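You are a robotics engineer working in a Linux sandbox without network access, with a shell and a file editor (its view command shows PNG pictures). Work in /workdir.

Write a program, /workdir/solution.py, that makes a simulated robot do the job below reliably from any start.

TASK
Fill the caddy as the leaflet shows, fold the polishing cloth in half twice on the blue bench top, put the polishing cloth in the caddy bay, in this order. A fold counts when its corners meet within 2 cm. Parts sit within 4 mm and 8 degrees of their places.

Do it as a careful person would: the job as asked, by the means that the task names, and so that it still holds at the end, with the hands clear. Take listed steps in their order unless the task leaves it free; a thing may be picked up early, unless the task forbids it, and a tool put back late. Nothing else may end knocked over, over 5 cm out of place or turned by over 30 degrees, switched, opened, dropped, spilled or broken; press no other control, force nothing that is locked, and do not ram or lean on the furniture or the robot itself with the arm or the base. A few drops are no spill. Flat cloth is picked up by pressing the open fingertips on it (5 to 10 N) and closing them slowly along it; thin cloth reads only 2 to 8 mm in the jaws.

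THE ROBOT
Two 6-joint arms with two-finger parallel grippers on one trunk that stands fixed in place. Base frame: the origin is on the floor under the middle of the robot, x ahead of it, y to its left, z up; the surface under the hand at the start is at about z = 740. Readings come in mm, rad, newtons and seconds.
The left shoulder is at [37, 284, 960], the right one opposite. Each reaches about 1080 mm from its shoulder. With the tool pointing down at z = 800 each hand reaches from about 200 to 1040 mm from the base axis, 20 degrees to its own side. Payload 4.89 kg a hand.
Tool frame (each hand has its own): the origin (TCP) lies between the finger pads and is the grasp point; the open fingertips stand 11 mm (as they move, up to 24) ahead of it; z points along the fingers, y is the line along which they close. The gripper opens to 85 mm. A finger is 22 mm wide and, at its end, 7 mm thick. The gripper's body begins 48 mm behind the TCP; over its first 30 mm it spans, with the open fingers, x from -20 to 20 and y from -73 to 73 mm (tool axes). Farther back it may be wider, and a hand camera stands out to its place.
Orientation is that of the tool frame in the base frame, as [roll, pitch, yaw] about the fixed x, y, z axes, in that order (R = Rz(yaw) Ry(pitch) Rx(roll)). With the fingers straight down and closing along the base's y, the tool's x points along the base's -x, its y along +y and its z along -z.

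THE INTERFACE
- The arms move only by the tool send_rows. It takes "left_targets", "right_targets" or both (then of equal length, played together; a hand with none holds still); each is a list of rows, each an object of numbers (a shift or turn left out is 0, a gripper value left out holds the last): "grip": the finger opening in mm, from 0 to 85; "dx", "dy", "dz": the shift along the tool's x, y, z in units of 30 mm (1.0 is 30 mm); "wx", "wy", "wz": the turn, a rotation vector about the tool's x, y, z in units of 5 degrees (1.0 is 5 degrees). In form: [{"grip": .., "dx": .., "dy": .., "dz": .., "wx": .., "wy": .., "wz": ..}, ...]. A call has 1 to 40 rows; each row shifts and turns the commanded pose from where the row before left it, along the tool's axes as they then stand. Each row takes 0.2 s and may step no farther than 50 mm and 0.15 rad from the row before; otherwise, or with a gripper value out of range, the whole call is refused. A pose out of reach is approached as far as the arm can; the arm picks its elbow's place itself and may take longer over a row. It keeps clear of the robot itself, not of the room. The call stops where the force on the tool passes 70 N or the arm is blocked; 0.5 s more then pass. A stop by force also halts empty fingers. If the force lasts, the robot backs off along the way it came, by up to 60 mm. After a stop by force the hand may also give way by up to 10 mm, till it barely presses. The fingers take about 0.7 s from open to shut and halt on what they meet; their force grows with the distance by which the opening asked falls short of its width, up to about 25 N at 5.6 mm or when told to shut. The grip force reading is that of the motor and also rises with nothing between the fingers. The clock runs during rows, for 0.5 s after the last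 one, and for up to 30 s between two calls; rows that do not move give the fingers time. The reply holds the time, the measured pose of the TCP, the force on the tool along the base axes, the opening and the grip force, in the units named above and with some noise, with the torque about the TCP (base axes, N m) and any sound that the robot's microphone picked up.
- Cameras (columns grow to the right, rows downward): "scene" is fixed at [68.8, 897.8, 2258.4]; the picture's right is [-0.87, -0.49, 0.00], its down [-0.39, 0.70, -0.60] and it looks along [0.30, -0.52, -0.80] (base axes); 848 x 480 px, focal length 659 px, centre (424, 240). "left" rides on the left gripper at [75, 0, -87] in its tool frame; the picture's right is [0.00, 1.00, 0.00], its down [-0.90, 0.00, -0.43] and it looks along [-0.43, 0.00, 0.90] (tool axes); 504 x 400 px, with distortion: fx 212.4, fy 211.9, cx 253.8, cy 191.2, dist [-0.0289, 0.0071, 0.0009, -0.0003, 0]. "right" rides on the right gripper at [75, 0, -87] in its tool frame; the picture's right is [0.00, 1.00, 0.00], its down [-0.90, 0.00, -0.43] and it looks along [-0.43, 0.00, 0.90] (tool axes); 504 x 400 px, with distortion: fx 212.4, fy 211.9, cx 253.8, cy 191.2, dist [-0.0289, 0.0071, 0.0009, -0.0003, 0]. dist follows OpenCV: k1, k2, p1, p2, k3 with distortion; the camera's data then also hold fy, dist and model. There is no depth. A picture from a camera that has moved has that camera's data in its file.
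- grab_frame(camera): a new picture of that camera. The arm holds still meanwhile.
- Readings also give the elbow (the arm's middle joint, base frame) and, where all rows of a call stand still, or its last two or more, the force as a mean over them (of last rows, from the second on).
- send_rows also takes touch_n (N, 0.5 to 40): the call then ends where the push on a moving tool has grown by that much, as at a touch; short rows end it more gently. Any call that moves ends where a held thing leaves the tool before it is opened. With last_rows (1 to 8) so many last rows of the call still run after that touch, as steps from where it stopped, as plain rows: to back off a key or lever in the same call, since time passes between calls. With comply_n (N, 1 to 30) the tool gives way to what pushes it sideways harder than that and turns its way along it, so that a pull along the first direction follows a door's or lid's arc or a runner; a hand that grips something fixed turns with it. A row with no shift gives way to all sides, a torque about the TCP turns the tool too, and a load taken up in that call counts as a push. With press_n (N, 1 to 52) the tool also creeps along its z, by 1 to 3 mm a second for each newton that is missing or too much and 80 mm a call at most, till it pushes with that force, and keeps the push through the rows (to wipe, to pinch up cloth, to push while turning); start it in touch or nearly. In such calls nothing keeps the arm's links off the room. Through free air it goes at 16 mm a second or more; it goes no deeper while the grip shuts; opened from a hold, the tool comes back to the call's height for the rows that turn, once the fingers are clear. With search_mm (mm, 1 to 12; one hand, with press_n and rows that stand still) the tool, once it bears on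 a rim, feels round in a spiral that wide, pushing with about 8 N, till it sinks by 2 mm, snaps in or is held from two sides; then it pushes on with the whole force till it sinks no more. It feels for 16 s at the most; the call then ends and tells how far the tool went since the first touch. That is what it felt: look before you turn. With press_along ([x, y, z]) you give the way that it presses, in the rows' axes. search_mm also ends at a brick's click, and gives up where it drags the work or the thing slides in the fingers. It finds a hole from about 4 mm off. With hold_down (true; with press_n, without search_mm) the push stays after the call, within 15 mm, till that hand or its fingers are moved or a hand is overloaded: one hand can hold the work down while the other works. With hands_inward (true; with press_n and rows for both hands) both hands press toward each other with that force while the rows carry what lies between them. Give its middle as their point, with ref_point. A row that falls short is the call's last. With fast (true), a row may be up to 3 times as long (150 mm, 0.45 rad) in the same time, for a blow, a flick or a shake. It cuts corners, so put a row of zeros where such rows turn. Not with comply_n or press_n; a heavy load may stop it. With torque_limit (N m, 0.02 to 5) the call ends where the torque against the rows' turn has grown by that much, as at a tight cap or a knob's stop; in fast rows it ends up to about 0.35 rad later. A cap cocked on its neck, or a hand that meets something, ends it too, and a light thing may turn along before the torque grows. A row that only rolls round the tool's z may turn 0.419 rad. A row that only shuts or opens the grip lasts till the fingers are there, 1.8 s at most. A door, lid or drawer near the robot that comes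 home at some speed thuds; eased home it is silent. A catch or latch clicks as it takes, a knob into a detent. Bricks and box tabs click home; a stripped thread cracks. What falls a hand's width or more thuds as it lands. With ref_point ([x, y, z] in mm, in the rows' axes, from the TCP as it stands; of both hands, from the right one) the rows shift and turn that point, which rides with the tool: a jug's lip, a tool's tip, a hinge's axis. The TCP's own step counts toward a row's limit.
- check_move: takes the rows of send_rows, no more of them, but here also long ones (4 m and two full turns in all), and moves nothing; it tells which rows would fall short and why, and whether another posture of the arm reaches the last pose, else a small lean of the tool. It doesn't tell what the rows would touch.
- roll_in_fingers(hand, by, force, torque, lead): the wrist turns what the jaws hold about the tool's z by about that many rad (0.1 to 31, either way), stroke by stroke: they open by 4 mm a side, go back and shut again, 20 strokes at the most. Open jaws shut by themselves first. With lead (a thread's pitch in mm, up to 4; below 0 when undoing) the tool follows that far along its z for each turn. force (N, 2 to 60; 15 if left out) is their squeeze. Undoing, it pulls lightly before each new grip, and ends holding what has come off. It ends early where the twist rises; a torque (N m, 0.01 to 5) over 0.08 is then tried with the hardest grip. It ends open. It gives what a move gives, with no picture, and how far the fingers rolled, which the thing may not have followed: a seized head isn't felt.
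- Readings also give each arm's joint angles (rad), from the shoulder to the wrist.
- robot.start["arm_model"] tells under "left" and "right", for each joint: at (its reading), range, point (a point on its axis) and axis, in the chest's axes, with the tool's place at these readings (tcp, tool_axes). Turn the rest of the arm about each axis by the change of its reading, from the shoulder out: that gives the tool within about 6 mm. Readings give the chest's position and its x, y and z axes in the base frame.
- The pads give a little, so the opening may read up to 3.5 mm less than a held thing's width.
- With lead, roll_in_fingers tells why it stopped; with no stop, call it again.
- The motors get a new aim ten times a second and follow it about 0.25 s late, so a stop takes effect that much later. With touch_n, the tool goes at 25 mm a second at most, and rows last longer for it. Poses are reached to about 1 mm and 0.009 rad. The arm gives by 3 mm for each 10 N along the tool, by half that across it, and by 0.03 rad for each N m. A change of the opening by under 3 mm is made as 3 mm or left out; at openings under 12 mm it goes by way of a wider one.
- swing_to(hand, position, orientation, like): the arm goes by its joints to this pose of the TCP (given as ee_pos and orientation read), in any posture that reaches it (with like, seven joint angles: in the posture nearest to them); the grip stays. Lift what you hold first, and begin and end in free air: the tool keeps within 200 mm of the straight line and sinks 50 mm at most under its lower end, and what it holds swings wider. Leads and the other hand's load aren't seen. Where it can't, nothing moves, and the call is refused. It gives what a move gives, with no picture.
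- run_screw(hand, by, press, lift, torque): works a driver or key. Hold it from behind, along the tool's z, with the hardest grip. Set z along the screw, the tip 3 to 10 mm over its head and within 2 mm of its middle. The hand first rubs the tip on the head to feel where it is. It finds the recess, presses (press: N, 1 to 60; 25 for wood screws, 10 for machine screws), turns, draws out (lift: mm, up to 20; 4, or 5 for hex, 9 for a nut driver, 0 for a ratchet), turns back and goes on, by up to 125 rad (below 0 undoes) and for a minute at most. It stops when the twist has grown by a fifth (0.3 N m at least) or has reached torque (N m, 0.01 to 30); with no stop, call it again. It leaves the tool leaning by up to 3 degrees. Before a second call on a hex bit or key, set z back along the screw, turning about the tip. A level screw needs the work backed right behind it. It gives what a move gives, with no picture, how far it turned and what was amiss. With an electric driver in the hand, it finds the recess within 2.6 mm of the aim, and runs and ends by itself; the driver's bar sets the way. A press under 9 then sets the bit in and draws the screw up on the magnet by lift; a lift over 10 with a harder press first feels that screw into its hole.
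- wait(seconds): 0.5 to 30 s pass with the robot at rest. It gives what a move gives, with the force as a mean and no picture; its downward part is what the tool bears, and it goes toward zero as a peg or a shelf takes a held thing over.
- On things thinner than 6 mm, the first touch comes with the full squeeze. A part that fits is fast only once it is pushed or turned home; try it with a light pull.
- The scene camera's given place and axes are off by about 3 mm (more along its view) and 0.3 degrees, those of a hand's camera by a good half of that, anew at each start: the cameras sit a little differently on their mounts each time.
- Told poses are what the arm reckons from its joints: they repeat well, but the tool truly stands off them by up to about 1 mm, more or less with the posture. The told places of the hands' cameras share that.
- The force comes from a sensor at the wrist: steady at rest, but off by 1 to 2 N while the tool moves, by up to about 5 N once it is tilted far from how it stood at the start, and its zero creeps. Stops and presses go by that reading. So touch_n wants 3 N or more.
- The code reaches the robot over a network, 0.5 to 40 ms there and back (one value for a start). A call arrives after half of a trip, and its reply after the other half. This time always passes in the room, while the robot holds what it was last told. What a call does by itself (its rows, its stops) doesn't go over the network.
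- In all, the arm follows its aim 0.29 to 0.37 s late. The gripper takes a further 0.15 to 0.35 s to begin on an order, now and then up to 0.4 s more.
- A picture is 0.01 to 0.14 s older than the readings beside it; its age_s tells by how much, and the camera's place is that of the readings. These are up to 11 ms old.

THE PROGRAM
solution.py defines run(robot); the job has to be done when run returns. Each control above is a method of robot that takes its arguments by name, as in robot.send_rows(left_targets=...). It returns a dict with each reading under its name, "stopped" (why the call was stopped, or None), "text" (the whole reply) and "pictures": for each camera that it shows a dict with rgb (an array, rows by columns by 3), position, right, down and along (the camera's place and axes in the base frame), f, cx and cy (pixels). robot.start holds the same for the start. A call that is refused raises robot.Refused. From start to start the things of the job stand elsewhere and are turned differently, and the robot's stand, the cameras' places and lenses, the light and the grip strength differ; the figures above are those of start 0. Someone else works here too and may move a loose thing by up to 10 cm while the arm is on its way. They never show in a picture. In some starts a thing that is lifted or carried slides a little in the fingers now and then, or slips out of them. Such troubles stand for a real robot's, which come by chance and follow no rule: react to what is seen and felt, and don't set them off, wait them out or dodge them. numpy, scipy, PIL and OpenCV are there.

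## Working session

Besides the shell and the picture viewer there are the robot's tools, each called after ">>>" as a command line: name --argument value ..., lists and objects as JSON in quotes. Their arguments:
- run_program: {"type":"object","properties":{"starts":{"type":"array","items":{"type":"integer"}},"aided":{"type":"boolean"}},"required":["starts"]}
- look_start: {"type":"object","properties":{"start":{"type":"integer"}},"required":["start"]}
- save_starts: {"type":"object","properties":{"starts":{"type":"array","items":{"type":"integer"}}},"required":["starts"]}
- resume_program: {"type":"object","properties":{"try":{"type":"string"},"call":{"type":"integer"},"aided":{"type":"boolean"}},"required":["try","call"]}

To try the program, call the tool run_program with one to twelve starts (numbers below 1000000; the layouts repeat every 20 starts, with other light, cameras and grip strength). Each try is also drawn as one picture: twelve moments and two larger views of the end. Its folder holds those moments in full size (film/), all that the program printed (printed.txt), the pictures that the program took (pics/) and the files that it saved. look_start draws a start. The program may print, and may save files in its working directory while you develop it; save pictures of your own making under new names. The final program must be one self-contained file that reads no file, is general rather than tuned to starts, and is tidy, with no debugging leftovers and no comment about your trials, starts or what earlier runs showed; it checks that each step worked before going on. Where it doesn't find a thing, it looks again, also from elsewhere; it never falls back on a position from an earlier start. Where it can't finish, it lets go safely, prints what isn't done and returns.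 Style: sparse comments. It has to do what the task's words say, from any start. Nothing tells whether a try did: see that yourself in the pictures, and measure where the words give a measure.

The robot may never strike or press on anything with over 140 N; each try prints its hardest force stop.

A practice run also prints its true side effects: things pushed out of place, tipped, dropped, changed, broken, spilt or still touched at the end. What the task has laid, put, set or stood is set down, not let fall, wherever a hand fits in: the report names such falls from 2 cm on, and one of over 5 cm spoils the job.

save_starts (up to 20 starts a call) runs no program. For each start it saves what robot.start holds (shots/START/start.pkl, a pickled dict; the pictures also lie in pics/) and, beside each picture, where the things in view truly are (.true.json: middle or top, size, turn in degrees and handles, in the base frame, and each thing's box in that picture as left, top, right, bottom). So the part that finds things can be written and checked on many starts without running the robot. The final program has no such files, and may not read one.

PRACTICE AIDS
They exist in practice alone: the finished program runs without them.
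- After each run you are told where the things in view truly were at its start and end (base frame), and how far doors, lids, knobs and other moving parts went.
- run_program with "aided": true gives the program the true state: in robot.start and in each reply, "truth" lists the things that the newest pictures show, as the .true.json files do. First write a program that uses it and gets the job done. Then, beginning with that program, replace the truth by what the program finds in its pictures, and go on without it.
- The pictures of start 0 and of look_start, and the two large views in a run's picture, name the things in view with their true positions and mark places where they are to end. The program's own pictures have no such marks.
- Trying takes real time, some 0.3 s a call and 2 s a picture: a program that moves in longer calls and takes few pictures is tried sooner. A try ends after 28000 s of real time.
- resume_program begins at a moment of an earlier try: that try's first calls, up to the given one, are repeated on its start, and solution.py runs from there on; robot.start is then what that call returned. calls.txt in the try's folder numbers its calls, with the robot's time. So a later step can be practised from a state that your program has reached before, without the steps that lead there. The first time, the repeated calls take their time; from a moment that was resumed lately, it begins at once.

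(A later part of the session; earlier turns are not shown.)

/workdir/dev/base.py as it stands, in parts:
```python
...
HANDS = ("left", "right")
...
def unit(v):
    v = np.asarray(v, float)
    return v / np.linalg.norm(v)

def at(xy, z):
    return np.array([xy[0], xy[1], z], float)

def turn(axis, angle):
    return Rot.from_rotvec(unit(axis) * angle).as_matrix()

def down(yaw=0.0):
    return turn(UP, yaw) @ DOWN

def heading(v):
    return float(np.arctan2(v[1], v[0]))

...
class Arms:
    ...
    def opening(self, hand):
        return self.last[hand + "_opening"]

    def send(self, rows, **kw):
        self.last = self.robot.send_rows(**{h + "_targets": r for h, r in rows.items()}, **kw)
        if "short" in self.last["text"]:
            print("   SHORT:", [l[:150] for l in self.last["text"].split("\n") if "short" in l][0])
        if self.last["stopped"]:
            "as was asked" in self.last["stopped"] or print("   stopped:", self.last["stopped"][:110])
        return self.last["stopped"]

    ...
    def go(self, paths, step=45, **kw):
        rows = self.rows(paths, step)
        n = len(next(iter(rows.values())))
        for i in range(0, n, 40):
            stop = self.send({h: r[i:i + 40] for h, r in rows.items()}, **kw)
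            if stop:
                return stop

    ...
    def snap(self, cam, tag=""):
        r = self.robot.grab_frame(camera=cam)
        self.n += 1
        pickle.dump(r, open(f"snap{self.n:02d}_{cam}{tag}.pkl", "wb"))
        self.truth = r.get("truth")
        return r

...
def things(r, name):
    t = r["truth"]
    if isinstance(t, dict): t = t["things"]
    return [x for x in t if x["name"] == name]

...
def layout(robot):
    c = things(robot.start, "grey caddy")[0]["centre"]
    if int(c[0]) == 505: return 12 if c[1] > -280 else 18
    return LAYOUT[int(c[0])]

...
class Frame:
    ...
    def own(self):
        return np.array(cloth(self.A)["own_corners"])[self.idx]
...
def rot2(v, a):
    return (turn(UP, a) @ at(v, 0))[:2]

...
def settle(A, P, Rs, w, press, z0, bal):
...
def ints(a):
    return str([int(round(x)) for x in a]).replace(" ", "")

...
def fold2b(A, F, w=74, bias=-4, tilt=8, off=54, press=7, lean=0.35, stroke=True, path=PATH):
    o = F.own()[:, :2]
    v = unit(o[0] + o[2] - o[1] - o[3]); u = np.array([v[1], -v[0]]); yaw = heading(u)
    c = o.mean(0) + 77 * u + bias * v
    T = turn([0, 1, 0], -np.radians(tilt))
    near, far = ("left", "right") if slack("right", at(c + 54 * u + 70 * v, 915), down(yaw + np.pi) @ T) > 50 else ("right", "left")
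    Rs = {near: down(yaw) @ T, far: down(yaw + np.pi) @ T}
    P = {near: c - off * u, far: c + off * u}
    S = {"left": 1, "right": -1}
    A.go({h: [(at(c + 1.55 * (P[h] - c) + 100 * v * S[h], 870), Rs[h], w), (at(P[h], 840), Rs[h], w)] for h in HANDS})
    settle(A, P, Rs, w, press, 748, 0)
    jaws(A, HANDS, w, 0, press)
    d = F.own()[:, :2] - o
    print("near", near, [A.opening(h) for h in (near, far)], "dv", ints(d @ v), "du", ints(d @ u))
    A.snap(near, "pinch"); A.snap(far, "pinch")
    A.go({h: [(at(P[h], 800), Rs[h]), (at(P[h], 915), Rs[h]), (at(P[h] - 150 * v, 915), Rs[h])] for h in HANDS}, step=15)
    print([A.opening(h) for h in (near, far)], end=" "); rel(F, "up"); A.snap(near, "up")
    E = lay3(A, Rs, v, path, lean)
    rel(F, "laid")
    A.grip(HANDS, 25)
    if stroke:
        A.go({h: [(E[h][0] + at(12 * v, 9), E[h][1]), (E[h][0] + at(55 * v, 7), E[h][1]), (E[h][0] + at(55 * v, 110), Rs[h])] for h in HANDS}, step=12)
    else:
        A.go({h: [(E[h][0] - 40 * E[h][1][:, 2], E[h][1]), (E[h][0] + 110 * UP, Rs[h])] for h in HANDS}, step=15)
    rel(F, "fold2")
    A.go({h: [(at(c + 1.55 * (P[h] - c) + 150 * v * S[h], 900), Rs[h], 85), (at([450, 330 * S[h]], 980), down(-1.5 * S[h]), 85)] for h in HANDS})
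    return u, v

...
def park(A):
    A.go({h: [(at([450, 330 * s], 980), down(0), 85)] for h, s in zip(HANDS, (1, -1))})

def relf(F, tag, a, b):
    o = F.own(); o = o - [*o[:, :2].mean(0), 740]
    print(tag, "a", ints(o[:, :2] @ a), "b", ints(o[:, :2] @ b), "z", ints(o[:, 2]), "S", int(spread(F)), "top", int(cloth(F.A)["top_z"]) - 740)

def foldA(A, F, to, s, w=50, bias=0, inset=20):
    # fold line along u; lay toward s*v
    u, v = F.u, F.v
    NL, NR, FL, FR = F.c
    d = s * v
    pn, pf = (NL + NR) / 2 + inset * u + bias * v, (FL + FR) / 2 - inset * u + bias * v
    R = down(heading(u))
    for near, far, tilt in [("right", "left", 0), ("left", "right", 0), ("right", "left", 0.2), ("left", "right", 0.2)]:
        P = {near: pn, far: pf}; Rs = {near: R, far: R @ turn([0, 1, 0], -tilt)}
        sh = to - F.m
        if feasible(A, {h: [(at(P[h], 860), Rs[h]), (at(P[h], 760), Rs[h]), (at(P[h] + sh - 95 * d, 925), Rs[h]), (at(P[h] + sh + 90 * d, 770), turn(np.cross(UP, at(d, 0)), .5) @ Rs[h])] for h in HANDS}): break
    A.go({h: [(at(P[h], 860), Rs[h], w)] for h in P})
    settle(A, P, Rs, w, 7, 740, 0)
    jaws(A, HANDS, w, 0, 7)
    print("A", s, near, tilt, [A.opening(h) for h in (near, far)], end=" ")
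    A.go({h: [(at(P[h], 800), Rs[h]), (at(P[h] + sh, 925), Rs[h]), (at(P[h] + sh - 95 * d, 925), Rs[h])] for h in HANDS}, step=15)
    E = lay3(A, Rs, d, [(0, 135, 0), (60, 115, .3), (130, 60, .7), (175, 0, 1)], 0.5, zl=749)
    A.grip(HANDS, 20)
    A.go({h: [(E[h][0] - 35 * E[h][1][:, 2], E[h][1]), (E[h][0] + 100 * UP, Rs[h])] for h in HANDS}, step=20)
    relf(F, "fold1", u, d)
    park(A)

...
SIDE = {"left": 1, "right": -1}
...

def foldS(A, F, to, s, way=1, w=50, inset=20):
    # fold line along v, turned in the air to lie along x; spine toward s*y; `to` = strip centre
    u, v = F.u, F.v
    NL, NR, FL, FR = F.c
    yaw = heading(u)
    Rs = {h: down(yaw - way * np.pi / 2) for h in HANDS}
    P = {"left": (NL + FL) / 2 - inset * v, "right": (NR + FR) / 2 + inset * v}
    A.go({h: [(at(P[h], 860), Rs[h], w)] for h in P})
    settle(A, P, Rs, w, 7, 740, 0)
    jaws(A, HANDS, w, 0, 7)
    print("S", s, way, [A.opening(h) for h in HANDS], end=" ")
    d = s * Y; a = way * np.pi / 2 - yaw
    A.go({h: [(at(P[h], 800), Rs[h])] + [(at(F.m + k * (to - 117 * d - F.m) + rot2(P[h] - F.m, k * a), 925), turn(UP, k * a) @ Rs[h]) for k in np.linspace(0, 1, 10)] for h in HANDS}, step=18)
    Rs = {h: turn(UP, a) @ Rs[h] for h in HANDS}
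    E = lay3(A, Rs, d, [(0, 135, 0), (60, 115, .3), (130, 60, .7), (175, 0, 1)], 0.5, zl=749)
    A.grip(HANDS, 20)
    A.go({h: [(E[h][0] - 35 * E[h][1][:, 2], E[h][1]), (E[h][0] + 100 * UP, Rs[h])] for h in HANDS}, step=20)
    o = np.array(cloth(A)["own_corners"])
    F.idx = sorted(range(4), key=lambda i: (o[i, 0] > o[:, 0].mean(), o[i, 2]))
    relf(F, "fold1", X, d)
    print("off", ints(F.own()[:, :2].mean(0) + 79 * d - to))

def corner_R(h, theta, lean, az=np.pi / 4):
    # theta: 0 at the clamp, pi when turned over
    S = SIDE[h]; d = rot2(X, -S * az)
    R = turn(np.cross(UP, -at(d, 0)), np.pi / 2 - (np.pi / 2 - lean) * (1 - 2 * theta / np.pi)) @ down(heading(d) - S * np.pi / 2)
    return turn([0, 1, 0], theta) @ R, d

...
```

>>> run_program --starts '[14,6,8,0,9,11,10,15,16,13,17,18]' --aided true

```text
start 14: the program ran to its end; ended at 54 s after 23 calls; force stops 0; side effects: pk cloth is still touched; picture: runs/024_start14/film.png
truly, at the start (base frame, mm): grey caddy middle [552.0, -279.0, 755.0], turned 4.0 degrees; polish bottle middle [737.0, -206.0, 789.0], turned 61.0 degrees; felt dauber middle [769.0, 299.0, 772.0], turned 84.0 degrees; felt dauber middle [636.0, 317.0, 772.0], turned 51.0 degrees; hole gauge middle [706.0, -339.0, 771.0], turned 4.0 degrees; polishing cloth middle [575.0, 49.0, 741.0], its own corners [[454.0, 238.0, 741.0], [388.0, -73.0, 741.0], [696.0, -135.0, 741.0], [762.0, 170.0, 742.0]], 99% lying open; blue bench top top [670.0, 0.0, 740.0], turned 90.0 degrees; caddy bay top [555.0, -312.0, 744.0], turned -176.0 degrees; leaflet middle [889.0, -26.0, 873.0], turned -87.0 degrees
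truly, at the end (base frame, mm): grey caddy middle [552.0, -279.0, 755.0], turned 4.0 degrees; polish bottle middle [737.0, -206.0, 789.0], turned 61.0 degrees; felt dauber middle [769.0, 299.0, 772.0], turned 84.0 degrees; felt dauber middle [636.0, 317.0, 772.0], turned 51.0 degrees; polishing cloth middle [424.0, 44.0, 849.0], its own corners [[418.0, -8.0, 762.0], [413.0, -27.0, 763.0], [411.0, -60.0, 802.0], [432.0, -23.0, 778.0]], 9% lying open; blue bench top top [670.0, 0.0, 740.0], turned 90.0 degrees
S 1 -1 [3.2, 2.4] fold1 a [-158,-160,162,158] b [0,-2,4,-1] z [1,3,1,3] S 322 top 14
off [2,-6]
V [50] [4.3, 4.8] along [24,31,-24,-29] across [-9,-15,-10,-10]
[4.3, 4.8] hang a [3,-30,22,6] b [-6,-8,0,15] z [23,62,22,38] S 66 top 185

start 6: the program ran to its end; ended at 50 s after 23 calls; force stops 0; side effects: pk cloth is still touched; picture: runs/024_start6/film.png
truly, at the start (base frame, mm): grey caddy middle [447.0, -310.0, 755.0], turned -89.0 degrees; polish bottle middle [712.0, -260.0, 789.0], turned 13.0 degrees; felt dauber middle [549.0, 336.0, 772.0], turned 166.0 degrees; felt dauber middle [614.0, 239.0, 772.0], turned -87.0 degrees; hole gauge middle [621.0, -276.0, 771.0], turned -91.0 degrees; polishing cloth middle [553.0, 57.0, 741.0], its own corners [[442.0, 253.0, 741.0], [360.0, -55.0, 741.0], [664.0, -133.0, 741.0], [746.0, 168.0, 742.0]], 99% lying open; blue bench top top [620.0, 0.0, 740.0], turned 90.0 degrees; caddy bay top [414.0, -311.0, 744.0], turned 91.0 degrees; leaflet middle [851.0, 86.0, 873.0], turned -89.0 degrees
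truly, at the end (base frame, mm): grey caddy middle [447.0, -310.0, 755.0], turned -89.0 degrees; polish bottle middle [712.0, -260.0, 789.0], turned 13.0 degrees; felt dauber middle [549.0, 336.0, 772.0], turned 166.0 degrees; felt dauber middle [614.0, 239.0, 772.0], turned -87.0 degrees; hole gauge middle [621.0, -276.0, 771.0], turned -91.0 degrees; polishing cloth middle [372.0, 51.0, 844.0], its own corners [[371.0, -10.0, 763.0], [365.0, -24.0, 763.0], [364.0, -30.0, 768.0], [385.0, -12.0, 769.0]], 6% lying open; blue bench top top [620.0, 0.0, 740.0], turned 90.0 degrees
S 1 -1 [2.4, 2.4] fold1 a [-158,-161,162,157] b [0,-2,2,-1] z [1,3,1,3] S 323 top 11
off [2,-6]
V [50] [4.5, 7.3] along [18,18,-21,-23] across [-1,0,6,6]
[3.8, 3.8] hang a [-5,-10,9,7] b [-7,-8,-1,15] z [23,28,23,29] S 28 top 185

start 8: the program ran to its end; ended at 58 s after 23 calls; force stops 0; side effects: pk cloth is still touched; picture: runs/024_start8/film.png
truly, at the start (base frame, mm): grey caddy middle [576.0, -442.0, 755.0], turned -69.0 degrees; polish bottle middle [716.0, -252.0, 789.0], turned 86.0 degrees; felt dauber middle [700.0, 315.0, 772.0], turned -60.0 degrees; felt dauber middle [559.0, 281.0, 772.0], turned 124.0 degrees; hole gauge middle [565.0, -236.0, 771.0], turned -13.0 degrees; polishing cloth middle [545.0, 56.0, 741.0], its own corners [[452.0, 261.0, 741.0], [343.0, -38.0, 741.0], [638.0, -144.0, 741.0], [748.0, 149.0, 742.0]], 99% lying open; blue bench top top [670.0, 0.0, 740.0], turned 90.0 degrees; caddy bay top [545.0, -454.0, 744.0], turned 111.0 degrees; leaflet middle [898.0, 59.0, 873.0], turned -88.0 degrees
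truly, at the end (base frame, mm): grey caddy middle [576.0, -442.0, 755.0], turned -69.0 degrees; polish bottle middle [716.0, -252.0, 789.0], turned 86.0 degrees; felt dauber middle [700.0, 315.0, 772.0], turned -60.0 degrees; felt dauber middle [559.0, 281.0, 772.0], turned 124.0 degrees; polishing cloth middle [420.0, 51.0, 842.0], its own corners [[418.0, -19.0, 762.0], [414.0, -20.0, 762.0], [409.0, -28.0, 768.0], [432.0, -19.0, 765.0]], 6% lying open; blue bench top top [670.0, 0.0, 740.0], turned 90.0 degrees
S 1 -1 [2.4, 2.4] fold1 a [-158,-160,160,158] b [1,-1,0,-1] z [1,3,1,3] S 320 top 8
off [2,-6]
V [50] [7.6, 7.6] along [17,17,-20,-20] across [0,0,-1,-1]
[4.1, 4.1] hang a [1,-7,2,3] b [-4,-8,0,12] z [22,28,22,25] S 22 top 185

start 0: the program ran to its end; ended at 53 s after 23 calls; force stops 0; side effects: pk cloth is still touched; picture: runs/024_start0/film.png
truly, at the start (base frame, mm): grey caddy middle [621.0, -315.0, 755.0], turned -143.0 degrees; polish bottle middle [828.0, -213.0, 789.0], turned -179.0 degrees; felt dauber middle [582.0, 395.0, 772.0], turned 178.0 degrees; felt dauber middle [685.0, 239.0, 772.0], turned -124.0 degrees; hole gauge middle [882.0, -277.0, 771.0], turned 75.0 degrees; polishing cloth middle [644.0, 53.0, 741.0], its own corners [[527.0, 245.0, 741.0], [455.0, -65.0, 741.0], [761.0, -134.0, 741.0], [834.0, 170.0, 742.0]], 99% lying open; blue bench top top [770.0, 0.0, 740.0], turned 90.0 degrees; caddy bay top [601.0, -290.0, 744.0], turned 37.0 degrees
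truly, at the end (base frame, mm): grey caddy middle [621.0, -315.0, 755.0], turned -143.0 degrees; polish bottle middle [828.0, -213.0, 789.0], turned -179.0 degrees; felt dauber middle [582.0, 395.0, 772.0], turned 178.0 degrees; felt dauber middle [685.0, 239.0, 772.0], turned -124.0 degrees; hole gauge middle [882.0, -277.0, 771.0], turned 75.0 degrees; polishing cloth middle [527.0, 83.0, 818.0], its own corners [[589.0, 166.0, 741.0], [503.0, 73.0, 741.0], [530.0, -45.0, 764.0], [541.0, -12.0, 761.0]], 15% lying open; blue bench top top [770.0, 0.0, 740.0], turned 90.0 degrees; caddy bay top [601.0, -290.0, 744.0], turned 37.0 degrees
S 1 -1 [5.2, 3.5] fold1 a [-157,-161,162,157] b [-3,-5,6,2] z [1,3,1,3] S 323 top 18
off [5,-3]
V [30] [1.8, 8.0] along [13,28,-12,-8] across [-5,-13,0,3]
[1.8, 2.4] hang a [28,-90,119,-57] b [-36,-13,52,-2] z [1,24,1,21] S 220 top 179

start 9: the program ran to its end; ended at 62 s after 23 calls; force stops 0; side effects: pk cloth is still touched; picture: runs/024_start9/film.png
truly, at the start (base frame, mm): grey caddy middle [482.0, -293.0, 755.0], turned -84.0 degrees; polish bottle middle [691.0, -334.0, 789.0], turned 14.0 degrees; felt dauber middle [458.0, 276.0, 772.0], turned -20.0 degrees; felt dauber middle [711.0, 218.0, 772.0], turned 33.0 degrees; hole gauge middle [718.0, -420.0, 771.0], turned 155.0 degrees; polishing cloth middle [602.0, 13.0, 741.0], its own corners [[479.0, 201.0, 741.0], [417.0, -110.0, 741.0], [724.0, -170.0, 741.0], [790.0, 135.0, 742.0]], 99% lying open; blue bench top top [670.0, -50.0, 740.0], turned 90.0 degrees; caddy bay top [450.0, -296.0, 744.0], turned 96.0 degrees; leaflet middle [874.0, -103.0, 873.0], turned -88.0 degrees
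truly, at the end (base frame, mm): grey caddy middle [482.0, -293.0, 755.0], turned -84.0 degrees; polish bottle middle [691.0, -334.0, 789.0], turned 14.0 degrees; felt dauber middle [458.0, 276.0, 772.0], turned -20.0 degrees; felt dauber middle [711.0, 218.0, 772.0], turned 33.0 degrees; hole gauge middle [718.0, -420.0, 771.0], turned 155.0 degrees; polishing cloth middle [424.0, 84.0, 821.0], its own corners [[462.0, 185.0, 741.0], [417.0, 68.0, 741.0], [413.0, -26.0, 757.0], [419.0, -10.0, 757.0]], 13% lying open; blue bench top top [670.0, -50.0, 740.0], turned 90.0 degrees; caddy bay top [450.0, -296.0, 744.0], turned 96.0 degrees
S 1 -1 [6.4, 5.2] fold1 a [-150,-167,169,149] b [1,1,15,-18] z [1,1,1,1] S 336 top 16
off [-1,-5]
V [30] [2.0, 8.4] along [7,28,-6,-4] across [6,-12,13,13]
[2.0, 2.0] hang a [13,-81,131,-64] b [-9,-17,35,-9] z [1,17,1,17] S 218 top 175

start 11: the program ran to its end; ended at 57 s after 23 calls; force stops 0; side effects: pk cloth is still touched; picture: runs/024_start11/film.png
truly, at the start (base frame, mm): grey caddy middle [559.0, -467.0, 755.0], turned -4.0 degrees; polish bottle middle [749.0, -187.0, 789.0], turned -119.0 degrees; felt dauber middle [635.0, 328.0, 772.0], turned 141.0 degrees; felt dauber middle [672.0, 273.0, 772.0], turned 18.0 degrees; hole gauge middle [571.0, -276.0, 771.0], turned -41.0 degrees; polishing cloth middle [574.0, 20.0, 741.0], its own corners [[467.0, 218.0, 741.0], [379.0, -88.0, 741.0], [681.0, -172.0, 741.0], [769.0, 128.0, 742.0]], 99% lying open; blue bench top top [670.0, -50.0, 740.0], turned 90.0 degrees; caddy bay top [557.0, -500.0, 744.0], turned 176.0 degrees; leaflet middle [909.0, -50.0, 873.0], turned -90.0 degrees
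truly, at the end (base frame, mm): grey caddy middle [559.0, -467.0, 755.0], turned -4.0 degrees; polish bottle middle [749.0, -187.0, 789.0], turned -119.0 degrees; felt dauber middle [635.0, 328.0, 772.0], turned 141.0 degrees; felt dauber middle [672.0, 273.0, 772.0], turned 18.0 degrees; polishing cloth middle [429.0, 80.0, 819.0], its own corners [[507.0, 120.0, 741.0], [411.0, 88.0, 741.0], [435.0, -38.0, 766.0], [440.0, -17.0, 763.0]], 15% lying open; blue bench top top [670.0, -50.0, 740.0], turned 90.0 degrees
S 1 -1 [2.4, 2.4] fold1 a [-158,-160,162,158] b [1,0,0,-1] z [1,3,1,3] S 322 top 19
off [2,-6]
V [30] [1.7, 2.4] along [15,18,-8,-13] across [-5,-8,4,-1]
[1.7, 2.4] hang a [50,-77,81,-55] b [-36,-15,60,-9] z [1,26,1,23] S 177 top 181

start 10: the program ran to its end; ended at 73 s after 30 calls; force stops 0; side effects: pk cloth is still touched; picture: runs/024_start10/film.png
truly, at the start (base frame, mm): grey caddy middle [582.0, -380.0, 755.0], turned -29.0 degrees; polish bottle middle [780.0, -424.0, 789.0], turned -14.0 degrees; felt dauber middle [636.0, 333.0, 772.0], turned 163.0 degrees; felt dauber middle [789.0, 242.0, 772.0], turned -28.0 degrees; hole gauge middle [770.0, -254.0, 771.0], turned -159.0 degrees; polishing cloth middle [587.0, 38.0, 741.0], its own corners [[486.0, 239.0, 741.0], [388.0, -63.0, 741.0], [688.0, -158.0, 741.0], [786.0, 139.0, 742.0]], 99% lying open; blue bench top top [720.0, -50.0, 740.0], turned 90.0 degrees; caddy bay top [566.0, -408.0, 744.0], turned 151.0 degrees; leaflet middle [935.0, -33.0, 873.0], turned -95.0 degrees
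truly, at the end (base frame, mm): grey caddy middle [582.0, -380.0, 755.0], turned -29.0 degrees; polish bottle middle [780.0, -424.0, 789.0], turned -14.0 degrees; felt dauber middle [636.0, 333.0, 772.0], turned 163.0 degrees; felt dauber middle [789.0, 242.0, 772.0], turned -28.0 degrees; hole gauge middle [770.0, -254.0, 771.0], turned -159.0 degrees; polishing cloth middle [474.0, 47.0, 851.0], its own corners [[481.0, -1.0, 764.0], [477.0, -31.0, 763.0], [472.0, -44.0, 786.0], [487.0, -14.0, 782.0]], 7% lying open; blue bench top top [720.0, -50.0, 740.0], turned 90.0 degrees; caddy bay top [566.0, -408.0, 744.0], turned 151.0 degrees
S 1 -1 [2.2, 2.2] fold1 a [-159,-159,161,158] b [1,-1,1,0] z [1,3,1,3] S 320 top 6
off [2,-7]
V [30, 60] [1.5, 2.2] along [16,18,-9,-13] across [-4,-5,2,0]
V [30, 60] [3.7, 6.7] along [30,42,-17,-34] across [-13,-18,18,10]
[3.7, 3.3] hang a [-8,-21,21,8] b [-2,-6,1,8] z [23,46,24,42] S 48 top 197

start 15: the program ran to its end; ended at 79 s after 30 calls; force stops 0; side effects: pk cloth is still touched; picture: runs/024_start15/film.png
truly, at the start (base frame, mm): grey caddy middle [553.0, -351.0, 755.0], turned -168.0 degrees; polish bottle middle [747.0, -467.0, 789.0], turned 37.0 degrees; felt dauber middle [650.0, 376.0, 772.0], turned 98.0 degrees; felt dauber middle [632.0, 256.0, 772.0], turned -25.0 degrees; hole gauge middle [739.0, -238.0, 771.0], turned -180.0 degrees; polishing cloth middle [652.0, 11.0, 741.0], its own corners [[532.0, 201.0, 741.0], [464.0, -109.0, 741.0], [772.0, -174.0, 741.0], [840.0, 131.0, 742.0]], 100% lying open; blue bench top top [720.0, -50.0, 740.0], turned 90.0 degrees; caddy bay top [546.0, -320.0, 744.0], turned 12.0 degrees
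truly, at the end (base frame, mm): grey caddy middle [553.0, -351.0, 755.0], turned -168.0 degrees; polish bottle middle [747.0, -467.0, 789.0], turned 37.0 degrees; felt dauber middle [650.0, 376.0, 772.0], turned 98.0 degrees; felt dauber middle [632.0, 256.0, 772.0], turned -25.0 degrees; hole gauge middle [739.0, -238.0, 771.0], turned -180.0 degrees; polishing cloth middle [473.0, 43.0, 851.0], its own corners [[468.0, -33.0, 772.0], [465.0, -32.0, 774.0], [467.0, -43.0, 792.0], [478.0, -33.0, 782.0]], 7% lying open; blue bench top top [720.0, -50.0, 740.0], turned 90.0 degrees
S 1 -1 [5.7, 2.3] fold1 a [-158,-160,162,156] b [0,-2,2,0] z [1,3,1,3] S 322 top 18
off [4,-4]
V [30, 60] [2.3, 3.1] along [17,21,-15,-13] across [-10,-12,-4,-3]
V [30, 60] [8.0, 8.4] along [33,41,-28,-31] across [-10,-13,-10,-10]
[3.1, 3.6] hang a [3,-8,2,2] b [-4,-3,-1,9] z [34,52,32,42] S 22 top 201

start 16: the program ran to its end; ended at 72 s after 30 calls; force stops 1, the hardest at 70 N; side effects: pk cloth is still touched; picture: runs/024_start16/film.png
truly, at the start (base frame, mm): grey caddy middle [561.0, -356.0, 755.0], turned -3.0 degrees; polish bottle middle [503.0, -106.0, 789.0], turned -19.0 degrees; felt dauber middle [612.0, 392.0, 772.0], turned 128.0 degrees; felt dauber middle [503.0, 393.0, 772.0], turned 145.0 degrees; hole gauge middle [758.0, -284.0, 771.0], turned -74.0 degrees; polishing cloth middle [571.0, 113.0, 741.0], its own corners [[443.0, 298.0, 741.0], [389.0, -15.0, 741.0], [698.0, -67.0, 741.0], [754.0, 241.0, 742.0]], 99% lying open; blue bench top top [670.0, 50.0, 740.0], turned 90.0 degrees; caddy bay top [559.0, -388.0, 744.0], turned 177.0 degrees; leaflet middle [900.0, 88.0, 873.0], turned -91.0 degrees
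truly, at the end (base frame, mm): grey caddy middle [561.0, -356.0, 755.0], turned -3.0 degrees; polish bottle middle [503.0, -106.0, 789.0], turned -19.0 degrees; felt dauber middle [622.0, 438.0, 772.0], turned 130.0 degrees; felt dauber middle [503.0, 393.0, 772.0], turned 145.0 degrees; hole gauge middle [758.0, -284.0, 771.0], turned -74.0 degrees; polishing cloth middle [465.0, 136.0, 865.0], its own corners [[457.0, 247.0, 770.0], [417.0, 70.0, 870.0], [411.0, 63.0, 863.0], [489.0, 230.0, 764.0]], 17% lying open; blue bench top top [670.0, 50.0, 740.0], turned 90.0 degrees; leaflet middle [900.0, 88.0, 873.0], turned -91.0 degrees
S 1 -1 [7.3, 2.3]    stopped: stopped in row 4 (left hand): the held thing left the tool; the commanded pose is now the measured one
   stopped: stopped in row 27 (left hand): the force on the tool passed its limit at 70 N (the readings are from after the
fold1 a [-110,-34,-32,176] b [117,-94,-85,62] z [1,1,2,2] S 291 top 54
off [36,107]
V [30, 60] [0.0, 4.3] along [-5,-4,1,-1] across [-6,18,5,-1]
V [30, 60] [2.3, 6.9] along [-11,-18,-7,-24] across [3,17,10,5]
[2.3, 5.0] hang a [96,-94,-86,83] b [-6,-15,-11,32] z [31,123,130,24] S 211 top 198

start 13: the program ran to its end; ended at 61 s after 23 calls; force stops 0; side effects: pk cloth is still touched; picture: runs/024_start13/film.png
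truly, at the start (base frame, mm): grey caddy middle [558.0, -399.0, 755.0], turned 39.0 degrees; polish bottle middle [814.0, -303.0, 789.0], turned 77.0 degrees; felt dauber middle [646.0, 218.0, 772.0], turned -90.0 degrees; felt dauber middle [720.0, 272.0, 772.0], turned -116.0 degrees; hole gauge middle [790.0, -239.0, 771.0], turned -109.0 degrees; polishing cloth middle [604.0, 25.0, 741.0], its own corners [[479.0, 212.0, 741.0], [420.0, -101.0, 741.0], [729.0, -157.0, 741.0], [789.0, 150.0, 742.0]], 99% lying open; blue bench top top [720.0, -50.0, 740.0], turned 90.0 degrees; caddy bay top [578.0, -424.0, 744.0], turned -141.0 degrees; leaflet middle [949.0, -46.0, 873.0], turned -92.0 degrees
truly, at the end (base frame, mm): grey caddy middle [558.0, -399.0, 755.0], turned 39.0 degrees; polish bottle middle [814.0, -303.0, 789.0], turned 77.0 degrees; felt dauber middle [646.0, 218.0, 772.0], turned -90.0 degrees; felt dauber middle [720.0, 272.0, 772.0], turned -116.0 degrees; polishing cloth middle [474.0, 40.0, 850.0], its own corners [[485.0, -14.0, 760.0], [475.0, -47.0, 782.0], [472.0, -53.0, 790.0], [511.0, -31.0, 790.0]], 10% lying open; blue bench top top [720.0, -50.0, 740.0], turned 90.0 degrees; caddy bay top [578.0, -424.0, 744.0], turned -141.0 degrees
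S 1 -1 [5.6, 5.2] fold1 a [-157,-161,162,157] b [-2,-4,6,0] z [1,3,1,3] S 323 top 18
off [5,-4]
V [60] [9.9, 8.8] along [29,27,-22,-24] across [-6,-5,-1,-1]
[3.6, 5.2] hang a [-11,-16,22,5] b [-11,-14,0,25] z [42,50,20,50] S 50 top 196

start 17: the program ran to its end; ended at 54 s after 23 calls; force stops 0; side effects: pk cloth is still touched; picture: runs/024_start17/film.png
truly, at the start (base frame, mm): grey caddy middle [449.0, -342.0, 755.0], turned -79.0 degrees; polish bottle middle [678.0, -411.0, 789.0], turned -29.0 degrees; felt dauber middle [630.0, 234.0, 772.0], turned 22.0 degrees; felt dauber middle [702.0, 299.0, 772.0], turned -156.0 degrees; hole gauge middle [697.0, -191.0, 771.0], turned -159.0 degrees; polishing cloth middle [525.0, -1.0, 741.0], its own corners [[403.0, 188.0, 741.0], [338.0, -123.0, 741.0], [646.0, -185.0, 741.0], [712.0, 121.0, 742.0]], 99% lying open; blue bench top top [620.0, -50.0, 740.0], turned 90.0 degrees; caddy bay top [417.0, -348.0, 744.0], turned 101.0 degrees; leaflet middle [844.0, -66.0, 873.0], turned -93.0 degrees
truly, at the end (base frame, mm): grey caddy middle [449.0, -342.0, 755.0], turned -79.0 degrees; polish bottle middle [678.0, -411.0, 789.0], turned -29.0 degrees; felt dauber middle [630.0, 234.0, 772.0], turned 22.0 degrees; felt dauber middle [702.0, 299.0, 772.0], turned -156.0 degrees; hole gauge middle [697.0, -191.0, 771.0], turned -159.0 degrees; polishing cloth middle [370.0, 43.0, 847.0], its own corners [[372.0, -25.0, 764.0], [369.0, -28.0, 763.0], [372.0, -44.0, 783.0], [381.0, -32.0, 784.0]], 6% lying open; blue bench top top [620.0, -50.0, 740.0], turned 90.0 degrees; caddy bay top [417.0, -348.0, 744.0], turned 101.0 degrees
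S 1 -1 [2.4, 2.4] fold1 a [-158,-160,160,158] b [0,-2,1,0] z [1,3,1,3] S 320 top 7
off [2,-6]
V [60] [4.4, 5.1] along [24,37,-21,-26] across [-1,-9,5,2]
[4.4, 3.7] hang a [4,-12,7,0] b [-4,-2,-1,8] z [23,43,24,44] S 26 top 195

start 18: the program ran to its end; ended at 56 s after 23 calls; force stops 0; side effects: pk cloth is still touched; picture: runs/024_start18/film.png
truly, at the start (base frame, mm): grey caddy middle [505.0, -315.0, 755.0], turned -84.0 degrees; polish bottle middle [834.0, -279.0, 789.0], turned -164.0 degrees; felt dauber middle [590.0, 316.0, 772.0], turned 87.0 degrees; felt dauber middle [669.0, 411.0, 772.0], turned 136.0 degrees; hole gauge middle [723.0, -240.0, 771.0], turned 107.0 degrees; polishing cloth middle [564.0, 31.0, 741.0], its own corners [[447.0, 224.0, 741.0], [374.0, -86.0, 741.0], [681.0, -156.0, 741.0], [754.0, 148.0, 742.0]], 99% lying open; blue bench top top [670.0, 0.0, 740.0], turned 90.0 degrees; caddy bay top [473.0, -318.0, 744.0], turned 96.0 degrees; leaflet middle [889.0, 101.0, 873.0], turned -87.0 degrees
truly, at the end (base frame, mm): grey caddy middle [505.0, -315.0, 755.0], turned -84.0 degrees; polish bottle middle [834.0, -279.0, 789.0], turned -164.0 degrees; felt dauber middle [590.0, 316.0, 772.0], turned 87.0 degrees; felt dauber middle [669.0, 411.0, 772.0], turned 136.0 degrees; hole gauge middle [723.0, -240.0, 771.0], turned 107.0 degrees; polishing cloth middle [424.0, 38.0, 852.0], its own corners [[445.0, -38.0, 784.0], [426.0, -46.0, 783.0], [412.0, -55.0, 795.0], [446.0, -32.0, 787.0]], 9% lying open; blue bench top top [670.0, 0.0, 740.0], turned 90.0 degrees; caddy bay top [473.0, -318.0, 744.0], turned 96.0 degrees
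S 1 -1 [2.3, 2.3] fold1 a [-158,-161,161,157] b [-3,-5,6,3] z [1,3,1,3] S 322 top 17
off [5,-4]
V [60] [4.1, 3.5] along [32,44,-43,-47] across [-20,-25,-15,-14]
[3.5, 3.5] hang a [-3,-12,4,10] b [-6,-21,13,14] z [43,55,44,47] S 41 top 195
```

```bash
cd /workdir
cat >> dev/base.py <<'E'

def jaws(A, hands, w0, w1, press, n=None, hold=2):
    n = int(abs(w0 - w1) / 3.2)
    t = A.last["time"]
    A.send({h: [{"grip": float(g)} for g in np.linspace(w0, w1, n + 1)[1:]] + [{}] * hold for h in hands}, press_n=press)
    a = [A.opening(h) for h in hands]
    A.send({h: [{}] * 5 for h in hands}, press_n=1.5)
    print(f"({A.last['time'] - t:.0f}s {a})", end="")
E
sed -i 's/^def foldS(A, F, to, s, way=1, w=50, inset=20):/def foldS(A, F, to, s, way=1, w=50, inset=20, press=7):/' dev/base.py
python3 - <<'E'
s=open('/workdir/dev/base.py').read()
i=s.index('def foldS'); j=s.index('def corner_R')
s=s[:i]+s[i:j].replace('w, 7, 740','w, press, 740').replace('w, 0, 7)','w, 0, press)')+s[j:]
open('/workdir/dev/base.py','w').write(s)
E
cat > dev/exp22.py <<'E'
def run(robot):
    A = Arms(robot); F = Frame(A)
    V = {14: 0, 0: 1, 10: 2, 13: 3, 6: 0, 9: 1, 15: 2, 17: 3, 8: 0, 11: 1, 16: 2, 18: 3}[layout(robot)]
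    xe = things(A.last, "blue bench top")[0]["top"][0] - 340
    press = (5, 8)[V // 2]
    park(A)
    print("V", V, end=" ")
    foldS(A, F, np.array([xe + 190, 60]), 1, -1, w=(44, 78)[V % 2], press=press)
    T = turn([0, 1, 0], -np.radians(8)); off = 54; w = 78
    o = F.own()[:, :2]
    u = unit(o[2] + o[3] - o[0] - o[1]); v = rot2(u, np.pi / 2); yaw = heading(u)
    c = o.mean(0) + 77 * v
    Rs = {h: down(yaw - SIDE[h] * np.pi / 2) @ T for h in HANDS}
    P = {h: c + SIDE[h] * off * v for h in HANDS}
    park(A)
    A.go({h: [(at(c + 2 * (P[h] - c), 870), Rs[h], w), (at(P[h], 840), Rs[h], w)] for h in HANDS})
    settle(A, P, Rs, w, press, 745, 0)
    A.snap("right", "set")
    jaws(A, HANDS, w, 0, press)
    D = F.own()[:, :2] - o
    print([A.opening(h) for h in HANDS], "along", ints(D @ u), "across", ints(D @ v))
    A.snap("left", "pinch"); A.snap("right", "pinch")
    A.go({h: [(at(P[h], 800), Rs[h]), (at(P[h], 935), Rs[h]), (at(P[h] - 100 * u, 935), Rs[h])] for h in HANDS}, step=15)
    print([A.opening(h) for h in HANDS], end=" "); relf(F, "hang", v, u)
    A.snap("right", "hang")
E
cat dev/base.py dev/exp22.py > solution.py
```

```text
(no output)
```

>>> run_program --starts '[14,6,0,9,15,16,13,18]' --aided true

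```text
start 14: the program ran to its end; ended at 61 s after 25 calls; force stops 0; side effects: pk cloth is still touched; picture: runs/025_start14/film.png
truly, at the start (base frame, mm): grey caddy middle [552.0, -279.0, 755.0], turned 4.0 degrees; polish bottle middle [737.0, -206.0, 789.0], turned 61.0 degrees; felt dauber middle [769.0, 299.0, 772.0], turned 84.0 degrees; felt dauber middle [636.0, 317.0, 772.0], turned 51.0 degrees; hole gauge middle [706.0, -339.0, 771.0], turned 4.0 degrees; polishing cloth middle [575.0, 49.0, 741.0], its own corners [[454.0, 238.0, 741.0], [388.0, -73.0, 741.0], [696.0, -135.0, 741.0], [762.0, 170.0, 742.0]], 99% lying open; blue bench top top [670.0, 0.0, 740.0], turned 90.0 degrees; caddy bay top [555.0, -312.0, 744.0], turned -176.0 degrees; leaflet middle [889.0, -26.0, 873.0], turned -87.0 degrees
truly, at the end (base frame, mm): grey caddy middle [552.0, -279.0, 755.0], turned 4.0 degrees; polish bottle middle [737.0, -206.0, 789.0], turned 61.0 degrees; felt dauber middle [769.0, 299.0, 772.0], turned 84.0 degrees; felt dauber middle [636.0, 317.0, 772.0], turned 51.0 degrees; polishing cloth middle [422.0, 47.0, 858.0], its own corners [[415.0, -28.0, 778.0], [412.0, -25.0, 783.0], [411.0, -29.0, 785.0], [442.0, -28.0, 790.0]], 6% lying open; blue bench top top [670.0, 0.0, 740.0], turned 90.0 degrees
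V 0 (6s [2.4, 2.4])S 1 -1 [2.4, 2.4] fold1 a [-159,-160,160,158] b [2,0,0,-2] z [1,3,1,3] S 320 top 8
off [1,-6]
(13s [4.1, 4.3])[4.1, 4.1] along [38,38,-29,-32] across [-5,-4,-2,-3]
[4.1, 4.1] hang a [3,-1,0,-1] b [-8,-9,-6,22] z [44,45,39,50] S 31 top 200

start 6: the program ran to its end; ended at 85 s after 25 calls; force stops 0; side effects: pk cloth is still touched; picture: runs/025_start6/film.png
truly, at the start (base frame, mm): grey caddy middle [447.0, -310.0, 755.0], turned -89.0 degrees; polish bottle middle [712.0, -260.0, 789.0], turned 13.0 degrees; felt dauber middle [549.0, 336.0, 772.0], turned 166.0 degrees; felt dauber middle [614.0, 239.0, 772.0], turned -87.0 degrees; hole gauge middle [621.0, -276.0, 771.0], turned -91.0 degrees; polishing cloth middle [553.0, 57.0, 741.0], its own corners [[442.0, 253.0, 741.0], [360.0, -55.0, 741.0], [664.0, -133.0, 741.0], [746.0, 168.0, 742.0]], 99% lying open; blue bench top top [620.0, 0.0, 740.0], turned 90.0 degrees; caddy bay top [414.0, -311.0, 744.0], turned 91.0 degrees; leaflet middle [851.0, 86.0, 873.0], turned -89.0 degrees
truly, at the end (base frame, mm): grey caddy middle [447.0, -310.0, 755.0], turned -89.0 degrees; polish bottle middle [712.0, -260.0, 789.0], turned 13.0 degrees; felt dauber middle [614.0, 239.0, 772.0], turned -87.0 degrees; hole gauge middle [621.0, -276.0, 771.0], turned -91.0 degrees; polishing cloth middle [379.0, 53.0, 865.0], its own corners [[390.0, 7.0, 778.0], [372.0, -27.0, 785.0], [366.0, -31.0, 787.0], [396.0, 1.0, 789.0]], 8% lying open; blue bench top top [620.0, 0.0, 740.0], turned 90.0 degrees
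V 0 (23s [2.4, 2.4])S 1 -1 [2.4, 2.4] fold1 a [-158,-160,161,158] b [0,-2,1,0] z [1,3,1,3] S 321 top 10
off [2,-5]
(21s [3.8, 3.8])[3.8, 3.8] along [33,33,-27,-32] across [-1,-1,8,5]
[3.8, 3.8] hang a [-14,-18,19,13] b [-9,-17,10,16] z [45,47,38,49] S 47 top 202

start 0: the program ran to its end; ended at 66 s after 25 calls; force stops 0; side effects: pk cloth is still touched; picture: runs/025_start0/film.png
truly, at the start (base frame, mm): grey caddy middle [621.0, -315.0, 755.0], turned -143.0 degrees; polish bottle middle [828.0, -213.0, 789.0], turned -179.0 degrees; felt dauber middle [582.0, 395.0, 772.0], turned 178.0 degrees; felt dauber middle [685.0, 239.0, 772.0], turned -124.0 degrees; hole gauge middle [882.0, -277.0, 771.0], turned 75.0 degrees; polishing cloth middle [644.0, 53.0, 741.0], its own corners [[527.0, 245.0, 741.0], [455.0, -65.0, 741.0], [761.0, -134.0, 741.0], [834.0, 170.0, 742.0]], 99% lying open; blue bench top top [770.0, 0.0, 740.0], turned 90.0 degrees; caddy bay top [601.0, -290.0, 744.0], turned 37.0 degrees
truly, at the end (base frame, mm): grey caddy middle [621.0, -315.0, 755.0], turned -143.0 degrees; polish bottle middle [828.0, -213.0, 789.0], turned -179.0 degrees; felt dauber middle [582.0, 395.0, 772.0], turned 178.0 degrees; felt dauber middle [685.0, 239.0, 772.0], turned -124.0 degrees; hole gauge middle [882.0, -277.0, 771.0], turned 75.0 degrees; polishing cloth middle [527.0, 65.0, 861.0], its own corners [[530.0, -1.0, 785.0], [517.0, -7.0, 783.0], [510.0, -14.0, 787.0], [536.0, -3.0, 791.0]], 9% lying open; blue bench top top [770.0, 0.0, 740.0], turned 90.0 degrees; caddy bay top [601.0, -290.0, 744.0], turned 37.0 degrees
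V 1 (15s [3.8, 3.1])S 1 -1 [3.5, 2.8] fold1 a [-157,-161,161,157] b [0,-2,4,-1] z [1,3,1,3] S 322 top 25
off [3,12]
(10s [3.5, 6.6])[3.5, 5.2] along [31,32,-36,-40] across [4,3,3,3]
[3.5, 4.5] hang a [-1,-8,5,3] b [-7,-14,7,14] z [43,47,45,51] S 29 top 202

start 9: the program ran to its end; ended at 64 s after 25 calls; force stops 0; side effects: pk cloth is still touched; picture: runs/025_start9/film.png
truly, at the start (base frame, mm): grey caddy middle [482.0, -293.0, 755.0], turned -84.0 degrees; polish bottle middle [691.0, -334.0, 789.0], turned 14.0 degrees; felt dauber middle [458.0, 276.0, 772.0], turned -20.0 degrees; felt dauber middle [711.0, 218.0, 772.0], turned 33.0 degrees; hole gauge middle [718.0, -420.0, 771.0], turned 155.0 degrees; polishing cloth middle [602.0, 13.0, 741.0], its own corners [[479.0, 201.0, 741.0], [417.0, -110.0, 741.0], [724.0, -170.0, 741.0], [790.0, 135.0, 742.0]], 99% lying open; blue bench top top [670.0, -50.0, 740.0], turned 90.0 degrees; caddy bay top [450.0, -296.0, 744.0], turned 96.0 degrees; leaflet middle [874.0, -103.0, 873.0], turned -88.0 degrees
truly, at the end (base frame, mm): grey caddy middle [482.0, -293.0, 755.0], turned -84.0 degrees; polish bottle middle [691.0, -334.0, 789.0], turned 14.0 degrees; felt dauber middle [458.0, 276.0, 772.0], turned -20.0 degrees; felt dauber middle [711.0, 218.0, 772.0], turned 33.0 degrees; hole gauge middle [718.0, -420.0, 771.0], turned 155.0 degrees; polishing cloth middle [420.0, 66.0, 856.0], its own corners [[420.0, 3.0, 763.0], [410.0, -4.0, 780.0], [407.0, -13.0, 785.0], [426.0, 5.0, 785.0]], 8% lying open; blue bench top top [670.0, -50.0, 740.0], turned 90.0 degrees; caddy bay top [450.0, -296.0, 744.0], turned 96.0 degrees
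V 1 (8s [3.6, 2.8])S 1 -1 [3.6, 2.8] fold1 a [-156,-160,163,154] b [2,0,0,-2] z [1,3,1,3] S 323 top 24
off [-2,10]
(13s [12.5, 14.0])[12.5, 13.6] along [32,31,-23,-25] across [2,2,12,9]
[12.0, 13.6] hang a [-2,-11,5,7] b [-5,-9,3,10] z [40,45,23,45] S 29 top 199

start 15: the program ran to its end; ended at 65 s after 25 calls; force stops 0; side effects: pk cloth is still touched; picture: runs/025_start15/film.png
truly, at the start (base frame, mm): grey caddy middle [553.0, -351.0, 755.0], turned -168.0 degrees; polish bottle middle [747.0, -467.0, 789.0], turned 37.0 degrees; felt dauber middle [650.0, 376.0, 772.0], turned 98.0 degrees; felt dauber middle [632.0, 256.0, 772.0], turned -25.0 degrees; hole gauge middle [739.0, -238.0, 771.0], turned -180.0 degrees; polishing cloth middle [652.0, 11.0, 741.0], its own corners [[532.0, 201.0, 741.0], [464.0, -109.0, 741.0], [772.0, -174.0, 741.0], [840.0, 131.0, 742.0]], 100% lying open; blue bench top top [720.0, -50.0, 740.0], turned 90.0 degrees; caddy bay top [546.0, -320.0, 744.0], turned 12.0 degrees
truly, at the end (base frame, mm): grey caddy middle [553.0, -351.0, 755.0], turned -168.0 degrees; polish bottle middle [747.0, -467.0, 789.0], turned 37.0 degrees; felt dauber middle [650.0, 376.0, 772.0], turned 98.0 degrees; felt dauber middle [632.0, 256.0, 772.0], turned -25.0 degrees; hole gauge middle [739.0, -238.0, 771.0], turned -180.0 degrees; polishing cloth middle [474.0, 44.0, 858.0], its own corners [[508.0, -34.0, 791.0], [472.0, -26.0, 783.0], [471.0, -30.0, 786.0], [509.0, -33.0, 798.0]], 6% lying open; blue bench top top [720.0, -50.0, 740.0], turned 90.0 degrees
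V 2 (10s [4.0, 2.3])S 1 -1 [2.3, 2.3] fold1 a [-158,-161,161,157] b [1,-1,0,-1] z [1,3,1,3] S 322 top 9
off [2,-6]
(13s [5.7, 6.1])[5.2, 4.4] along [32,33,-34,-38] across [4,5,0,0]
[5.2, 4.0] hang a [5,1,-3,-2] b [-19,-19,19,20] z [43,46,51,57] S 42 top 203

start 16: the program ran to its end; ended at 68 s after 25 calls; force stops 0; side effects: pk cloth is still touched; picture: runs/025_start16/film.png
truly, at the start (base frame, mm): grey caddy middle [561.0, -356.0, 755.0], turned -3.0 degrees; polish bottle middle [503.0, -106.0, 789.0], turned -19.0 degrees; felt dauber middle [612.0, 392.0, 772.0], turned 128.0 degrees; felt dauber middle [503.0, 393.0, 772.0], turned 145.0 degrees; hole gauge middle [758.0, -284.0, 771.0], turned -74.0 degrees; polishing cloth middle [571.0, 113.0, 741.0], its own corners [[443.0, 298.0, 741.0], [389.0, -15.0, 741.0], [698.0, -67.0, 741.0], [754.0, 241.0, 742.0]], 99% lying open; blue bench top top [670.0, 50.0, 740.0], turned 90.0 degrees; caddy bay top [559.0, -388.0, 744.0], turned 177.0 degrees; leaflet middle [900.0, 88.0, 873.0], turned -91.0 degrees
truly, at the end (base frame, mm): grey caddy middle [561.0, -356.0, 755.0], turned -3.0 degrees; polish bottle middle [503.0, -106.0, 789.0], turned -19.0 degrees; felt dauber middle [612.0, 392.0, 772.0], turned 128.0 degrees; felt dauber middle [503.0, 393.0, 772.0], turned 145.0 degrees; hole gauge middle [758.0, -284.0, 771.0], turned -74.0 degrees; polishing cloth middle [422.0, 52.0, 851.0], its own corners [[420.0, -14.0, 763.0], [417.0, -8.0, 764.0], [409.0, -16.0, 769.0], [440.0, -23.0, 782.0]], 6% lying open; blue bench top top [670.0, 50.0, 740.0], turned 90.0 degrees
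V 2 (11s [2.6, 5.0])S 1 -1 [2.6, 2.3] fold1 a [-158,-160,161,158] b [2,0,0,-2] z [1,3,1,3] S 321 top 7
off [2,-6]
(16s [4.3, 5.0])[4.3, 5.0] along [20,20,-19,-32] across [11,13,13,8]
[4.3, 5.0] hang a [7,0,1,-8] b [-3,-14,-1,18] z [24,29,23,41] S 35 top 197

start 13: the program ran to its end; ended at 50 s after 25 calls; force stops 0; side effects: none; picture: runs/025_start13/film.png
truly, at the start (base frame, mm): grey caddy middle [558.0, -399.0, 755.0], turned 39.0 degrees; polish bottle middle [814.0, -303.0, 789.0], turned 77.0 degrees; felt dauber middle [646.0, 218.0, 772.0], turned -90.0 degrees; felt dauber middle [720.0, 272.0, 772.0], turned -116.0 degrees; hole gauge middle [790.0, -239.0, 771.0], turned -109.0 degrees; polishing cloth middle [604.0, 25.0, 741.0], its own corners [[479.0, 212.0, 741.0], [420.0, -101.0, 741.0], [729.0, -157.0, 741.0], [789.0, 150.0, 742.0]], 99% lying open; blue bench top top [720.0, -50.0, 740.0], turned 90.0 degrees; caddy bay top [578.0, -424.0, 744.0], turned -141.0 degrees; leaflet middle [949.0, -46.0, 873.0], turned -92.0 degrees
truly, at the end (base frame, mm): grey caddy middle [558.0, -399.0, 755.0], turned 39.0 degrees; felt dauber middle [646.0, 218.0, 772.0], turned -90.0 degrees; felt dauber middle [720.0, 272.0, 772.0], turned -116.0 degrees; hole gauge middle [790.0, -239.0, 771.0], turned -109.0 degrees; polishing cloth middle [570.0, 62.0, 743.0], its own corners [[725.0, -11.0, 741.0], [421.0, -11.0, 741.0], [419.0, -13.0, 743.0], [721.0, -14.0, 743.0]], 49% lying open; blue bench top top [720.0, -50.0, 740.0], turned 90.0 degrees; caddy bay top [578.0, -424.0, 744.0], turned -141.0 degrees; leaflet middle [949.0, -46.0, 873.0], turned -92.0 degrees
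V 3 (8s [3.6, 2.8])S 1 -1 [3.6, 2.8] fold1 a [-158,-160,160,158] b [2,-1,1,-2] z [1,3,1,3] S 321 top 24
off [0,10]
   stopped: stopped in row 4 (left hand): the held thing left the tool; the commanded pose is now the measured one
(4s [67.2, 56.8])[64.4, 65.7] along [8,9,-6,-7] across [-3,-3,-3,-2]
   stopped: stopped in row 3 (right hand): the held thing left the tool; the commanded pose is now the measured one
[64.0, 65.7] hang a [1,-1,2,-1] b [-151,-152,153,150] z [1,3,1,3] S 306 top 26

start 18: the program ran to its end; ended at 66 s after 25 calls; force stops 0; side effects: pk cloth is still touched; picture: runs/025_start18/film.png
truly, at the start (base frame, mm): grey caddy middle [505.0, -315.0, 755.0], turned -84.0 degrees; polish bottle middle [834.0, -279.0, 789.0], turned -164.0 degrees; felt dauber middle [590.0, 316.0, 772.0], turned 87.0 degrees; felt dauber middle [669.0, 411.0, 772.0], turned 136.0 degrees; hole gauge middle [723.0, -240.0, 771.0], turned 107.0 degrees; polishing cloth middle [564.0, 31.0, 741.0], its own corners [[447.0, 224.0, 741.0], [374.0, -86.0, 741.0], [681.0, -156.0, 741.0], [754.0, 148.0, 742.0]], 99% lying open; blue bench top top [670.0, 0.0, 740.0], turned 90.0 degrees; caddy bay top [473.0, -318.0, 744.0], turned 96.0 degrees; leaflet middle [889.0, 101.0, 873.0], turned -87.0 degrees
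truly, at the end (base frame, mm): grey caddy middle [505.0, -315.0, 755.0], turned -84.0 degrees; polish bottle middle [834.0, -279.0, 789.0], turned -164.0 degrees; felt dauber middle [590.0, 316.0, 772.0], turned 87.0 degrees; felt dauber middle [669.0, 411.0, 772.0], turned 136.0 degrees; hole gauge middle [723.0, -240.0, 771.0], turned 107.0 degrees; polishing cloth middle [420.0, 68.0, 859.0], its own corners [[421.0, 0.0, 783.0], [417.0, 20.0, 768.0], [412.0, -29.0, 802.0], [424.0, -3.0, 786.0]], 7% lying open; blue bench top top [670.0, 0.0, 740.0], turned 90.0 degrees; caddy bay top [473.0, -318.0, 744.0], turned 96.0 degrees
V 3 (12s [3.2, 3.5])S 1 -1 [3.2, 3.2] fold1 a [-159,-158,158,160] b [11,-5,-1,-6] z [1,1,1,3] S 319 top 21
off [-4,15]
(12s [4.1, 4.1])[3.5, 3.5] along [28,52,-38,-40] across [3,-18,-7,-9]
[3.5, 3.5] hang a [23,-26,3,0] b [-2,-6,2,6] z [27,62,43,46] S 60 top 203
```

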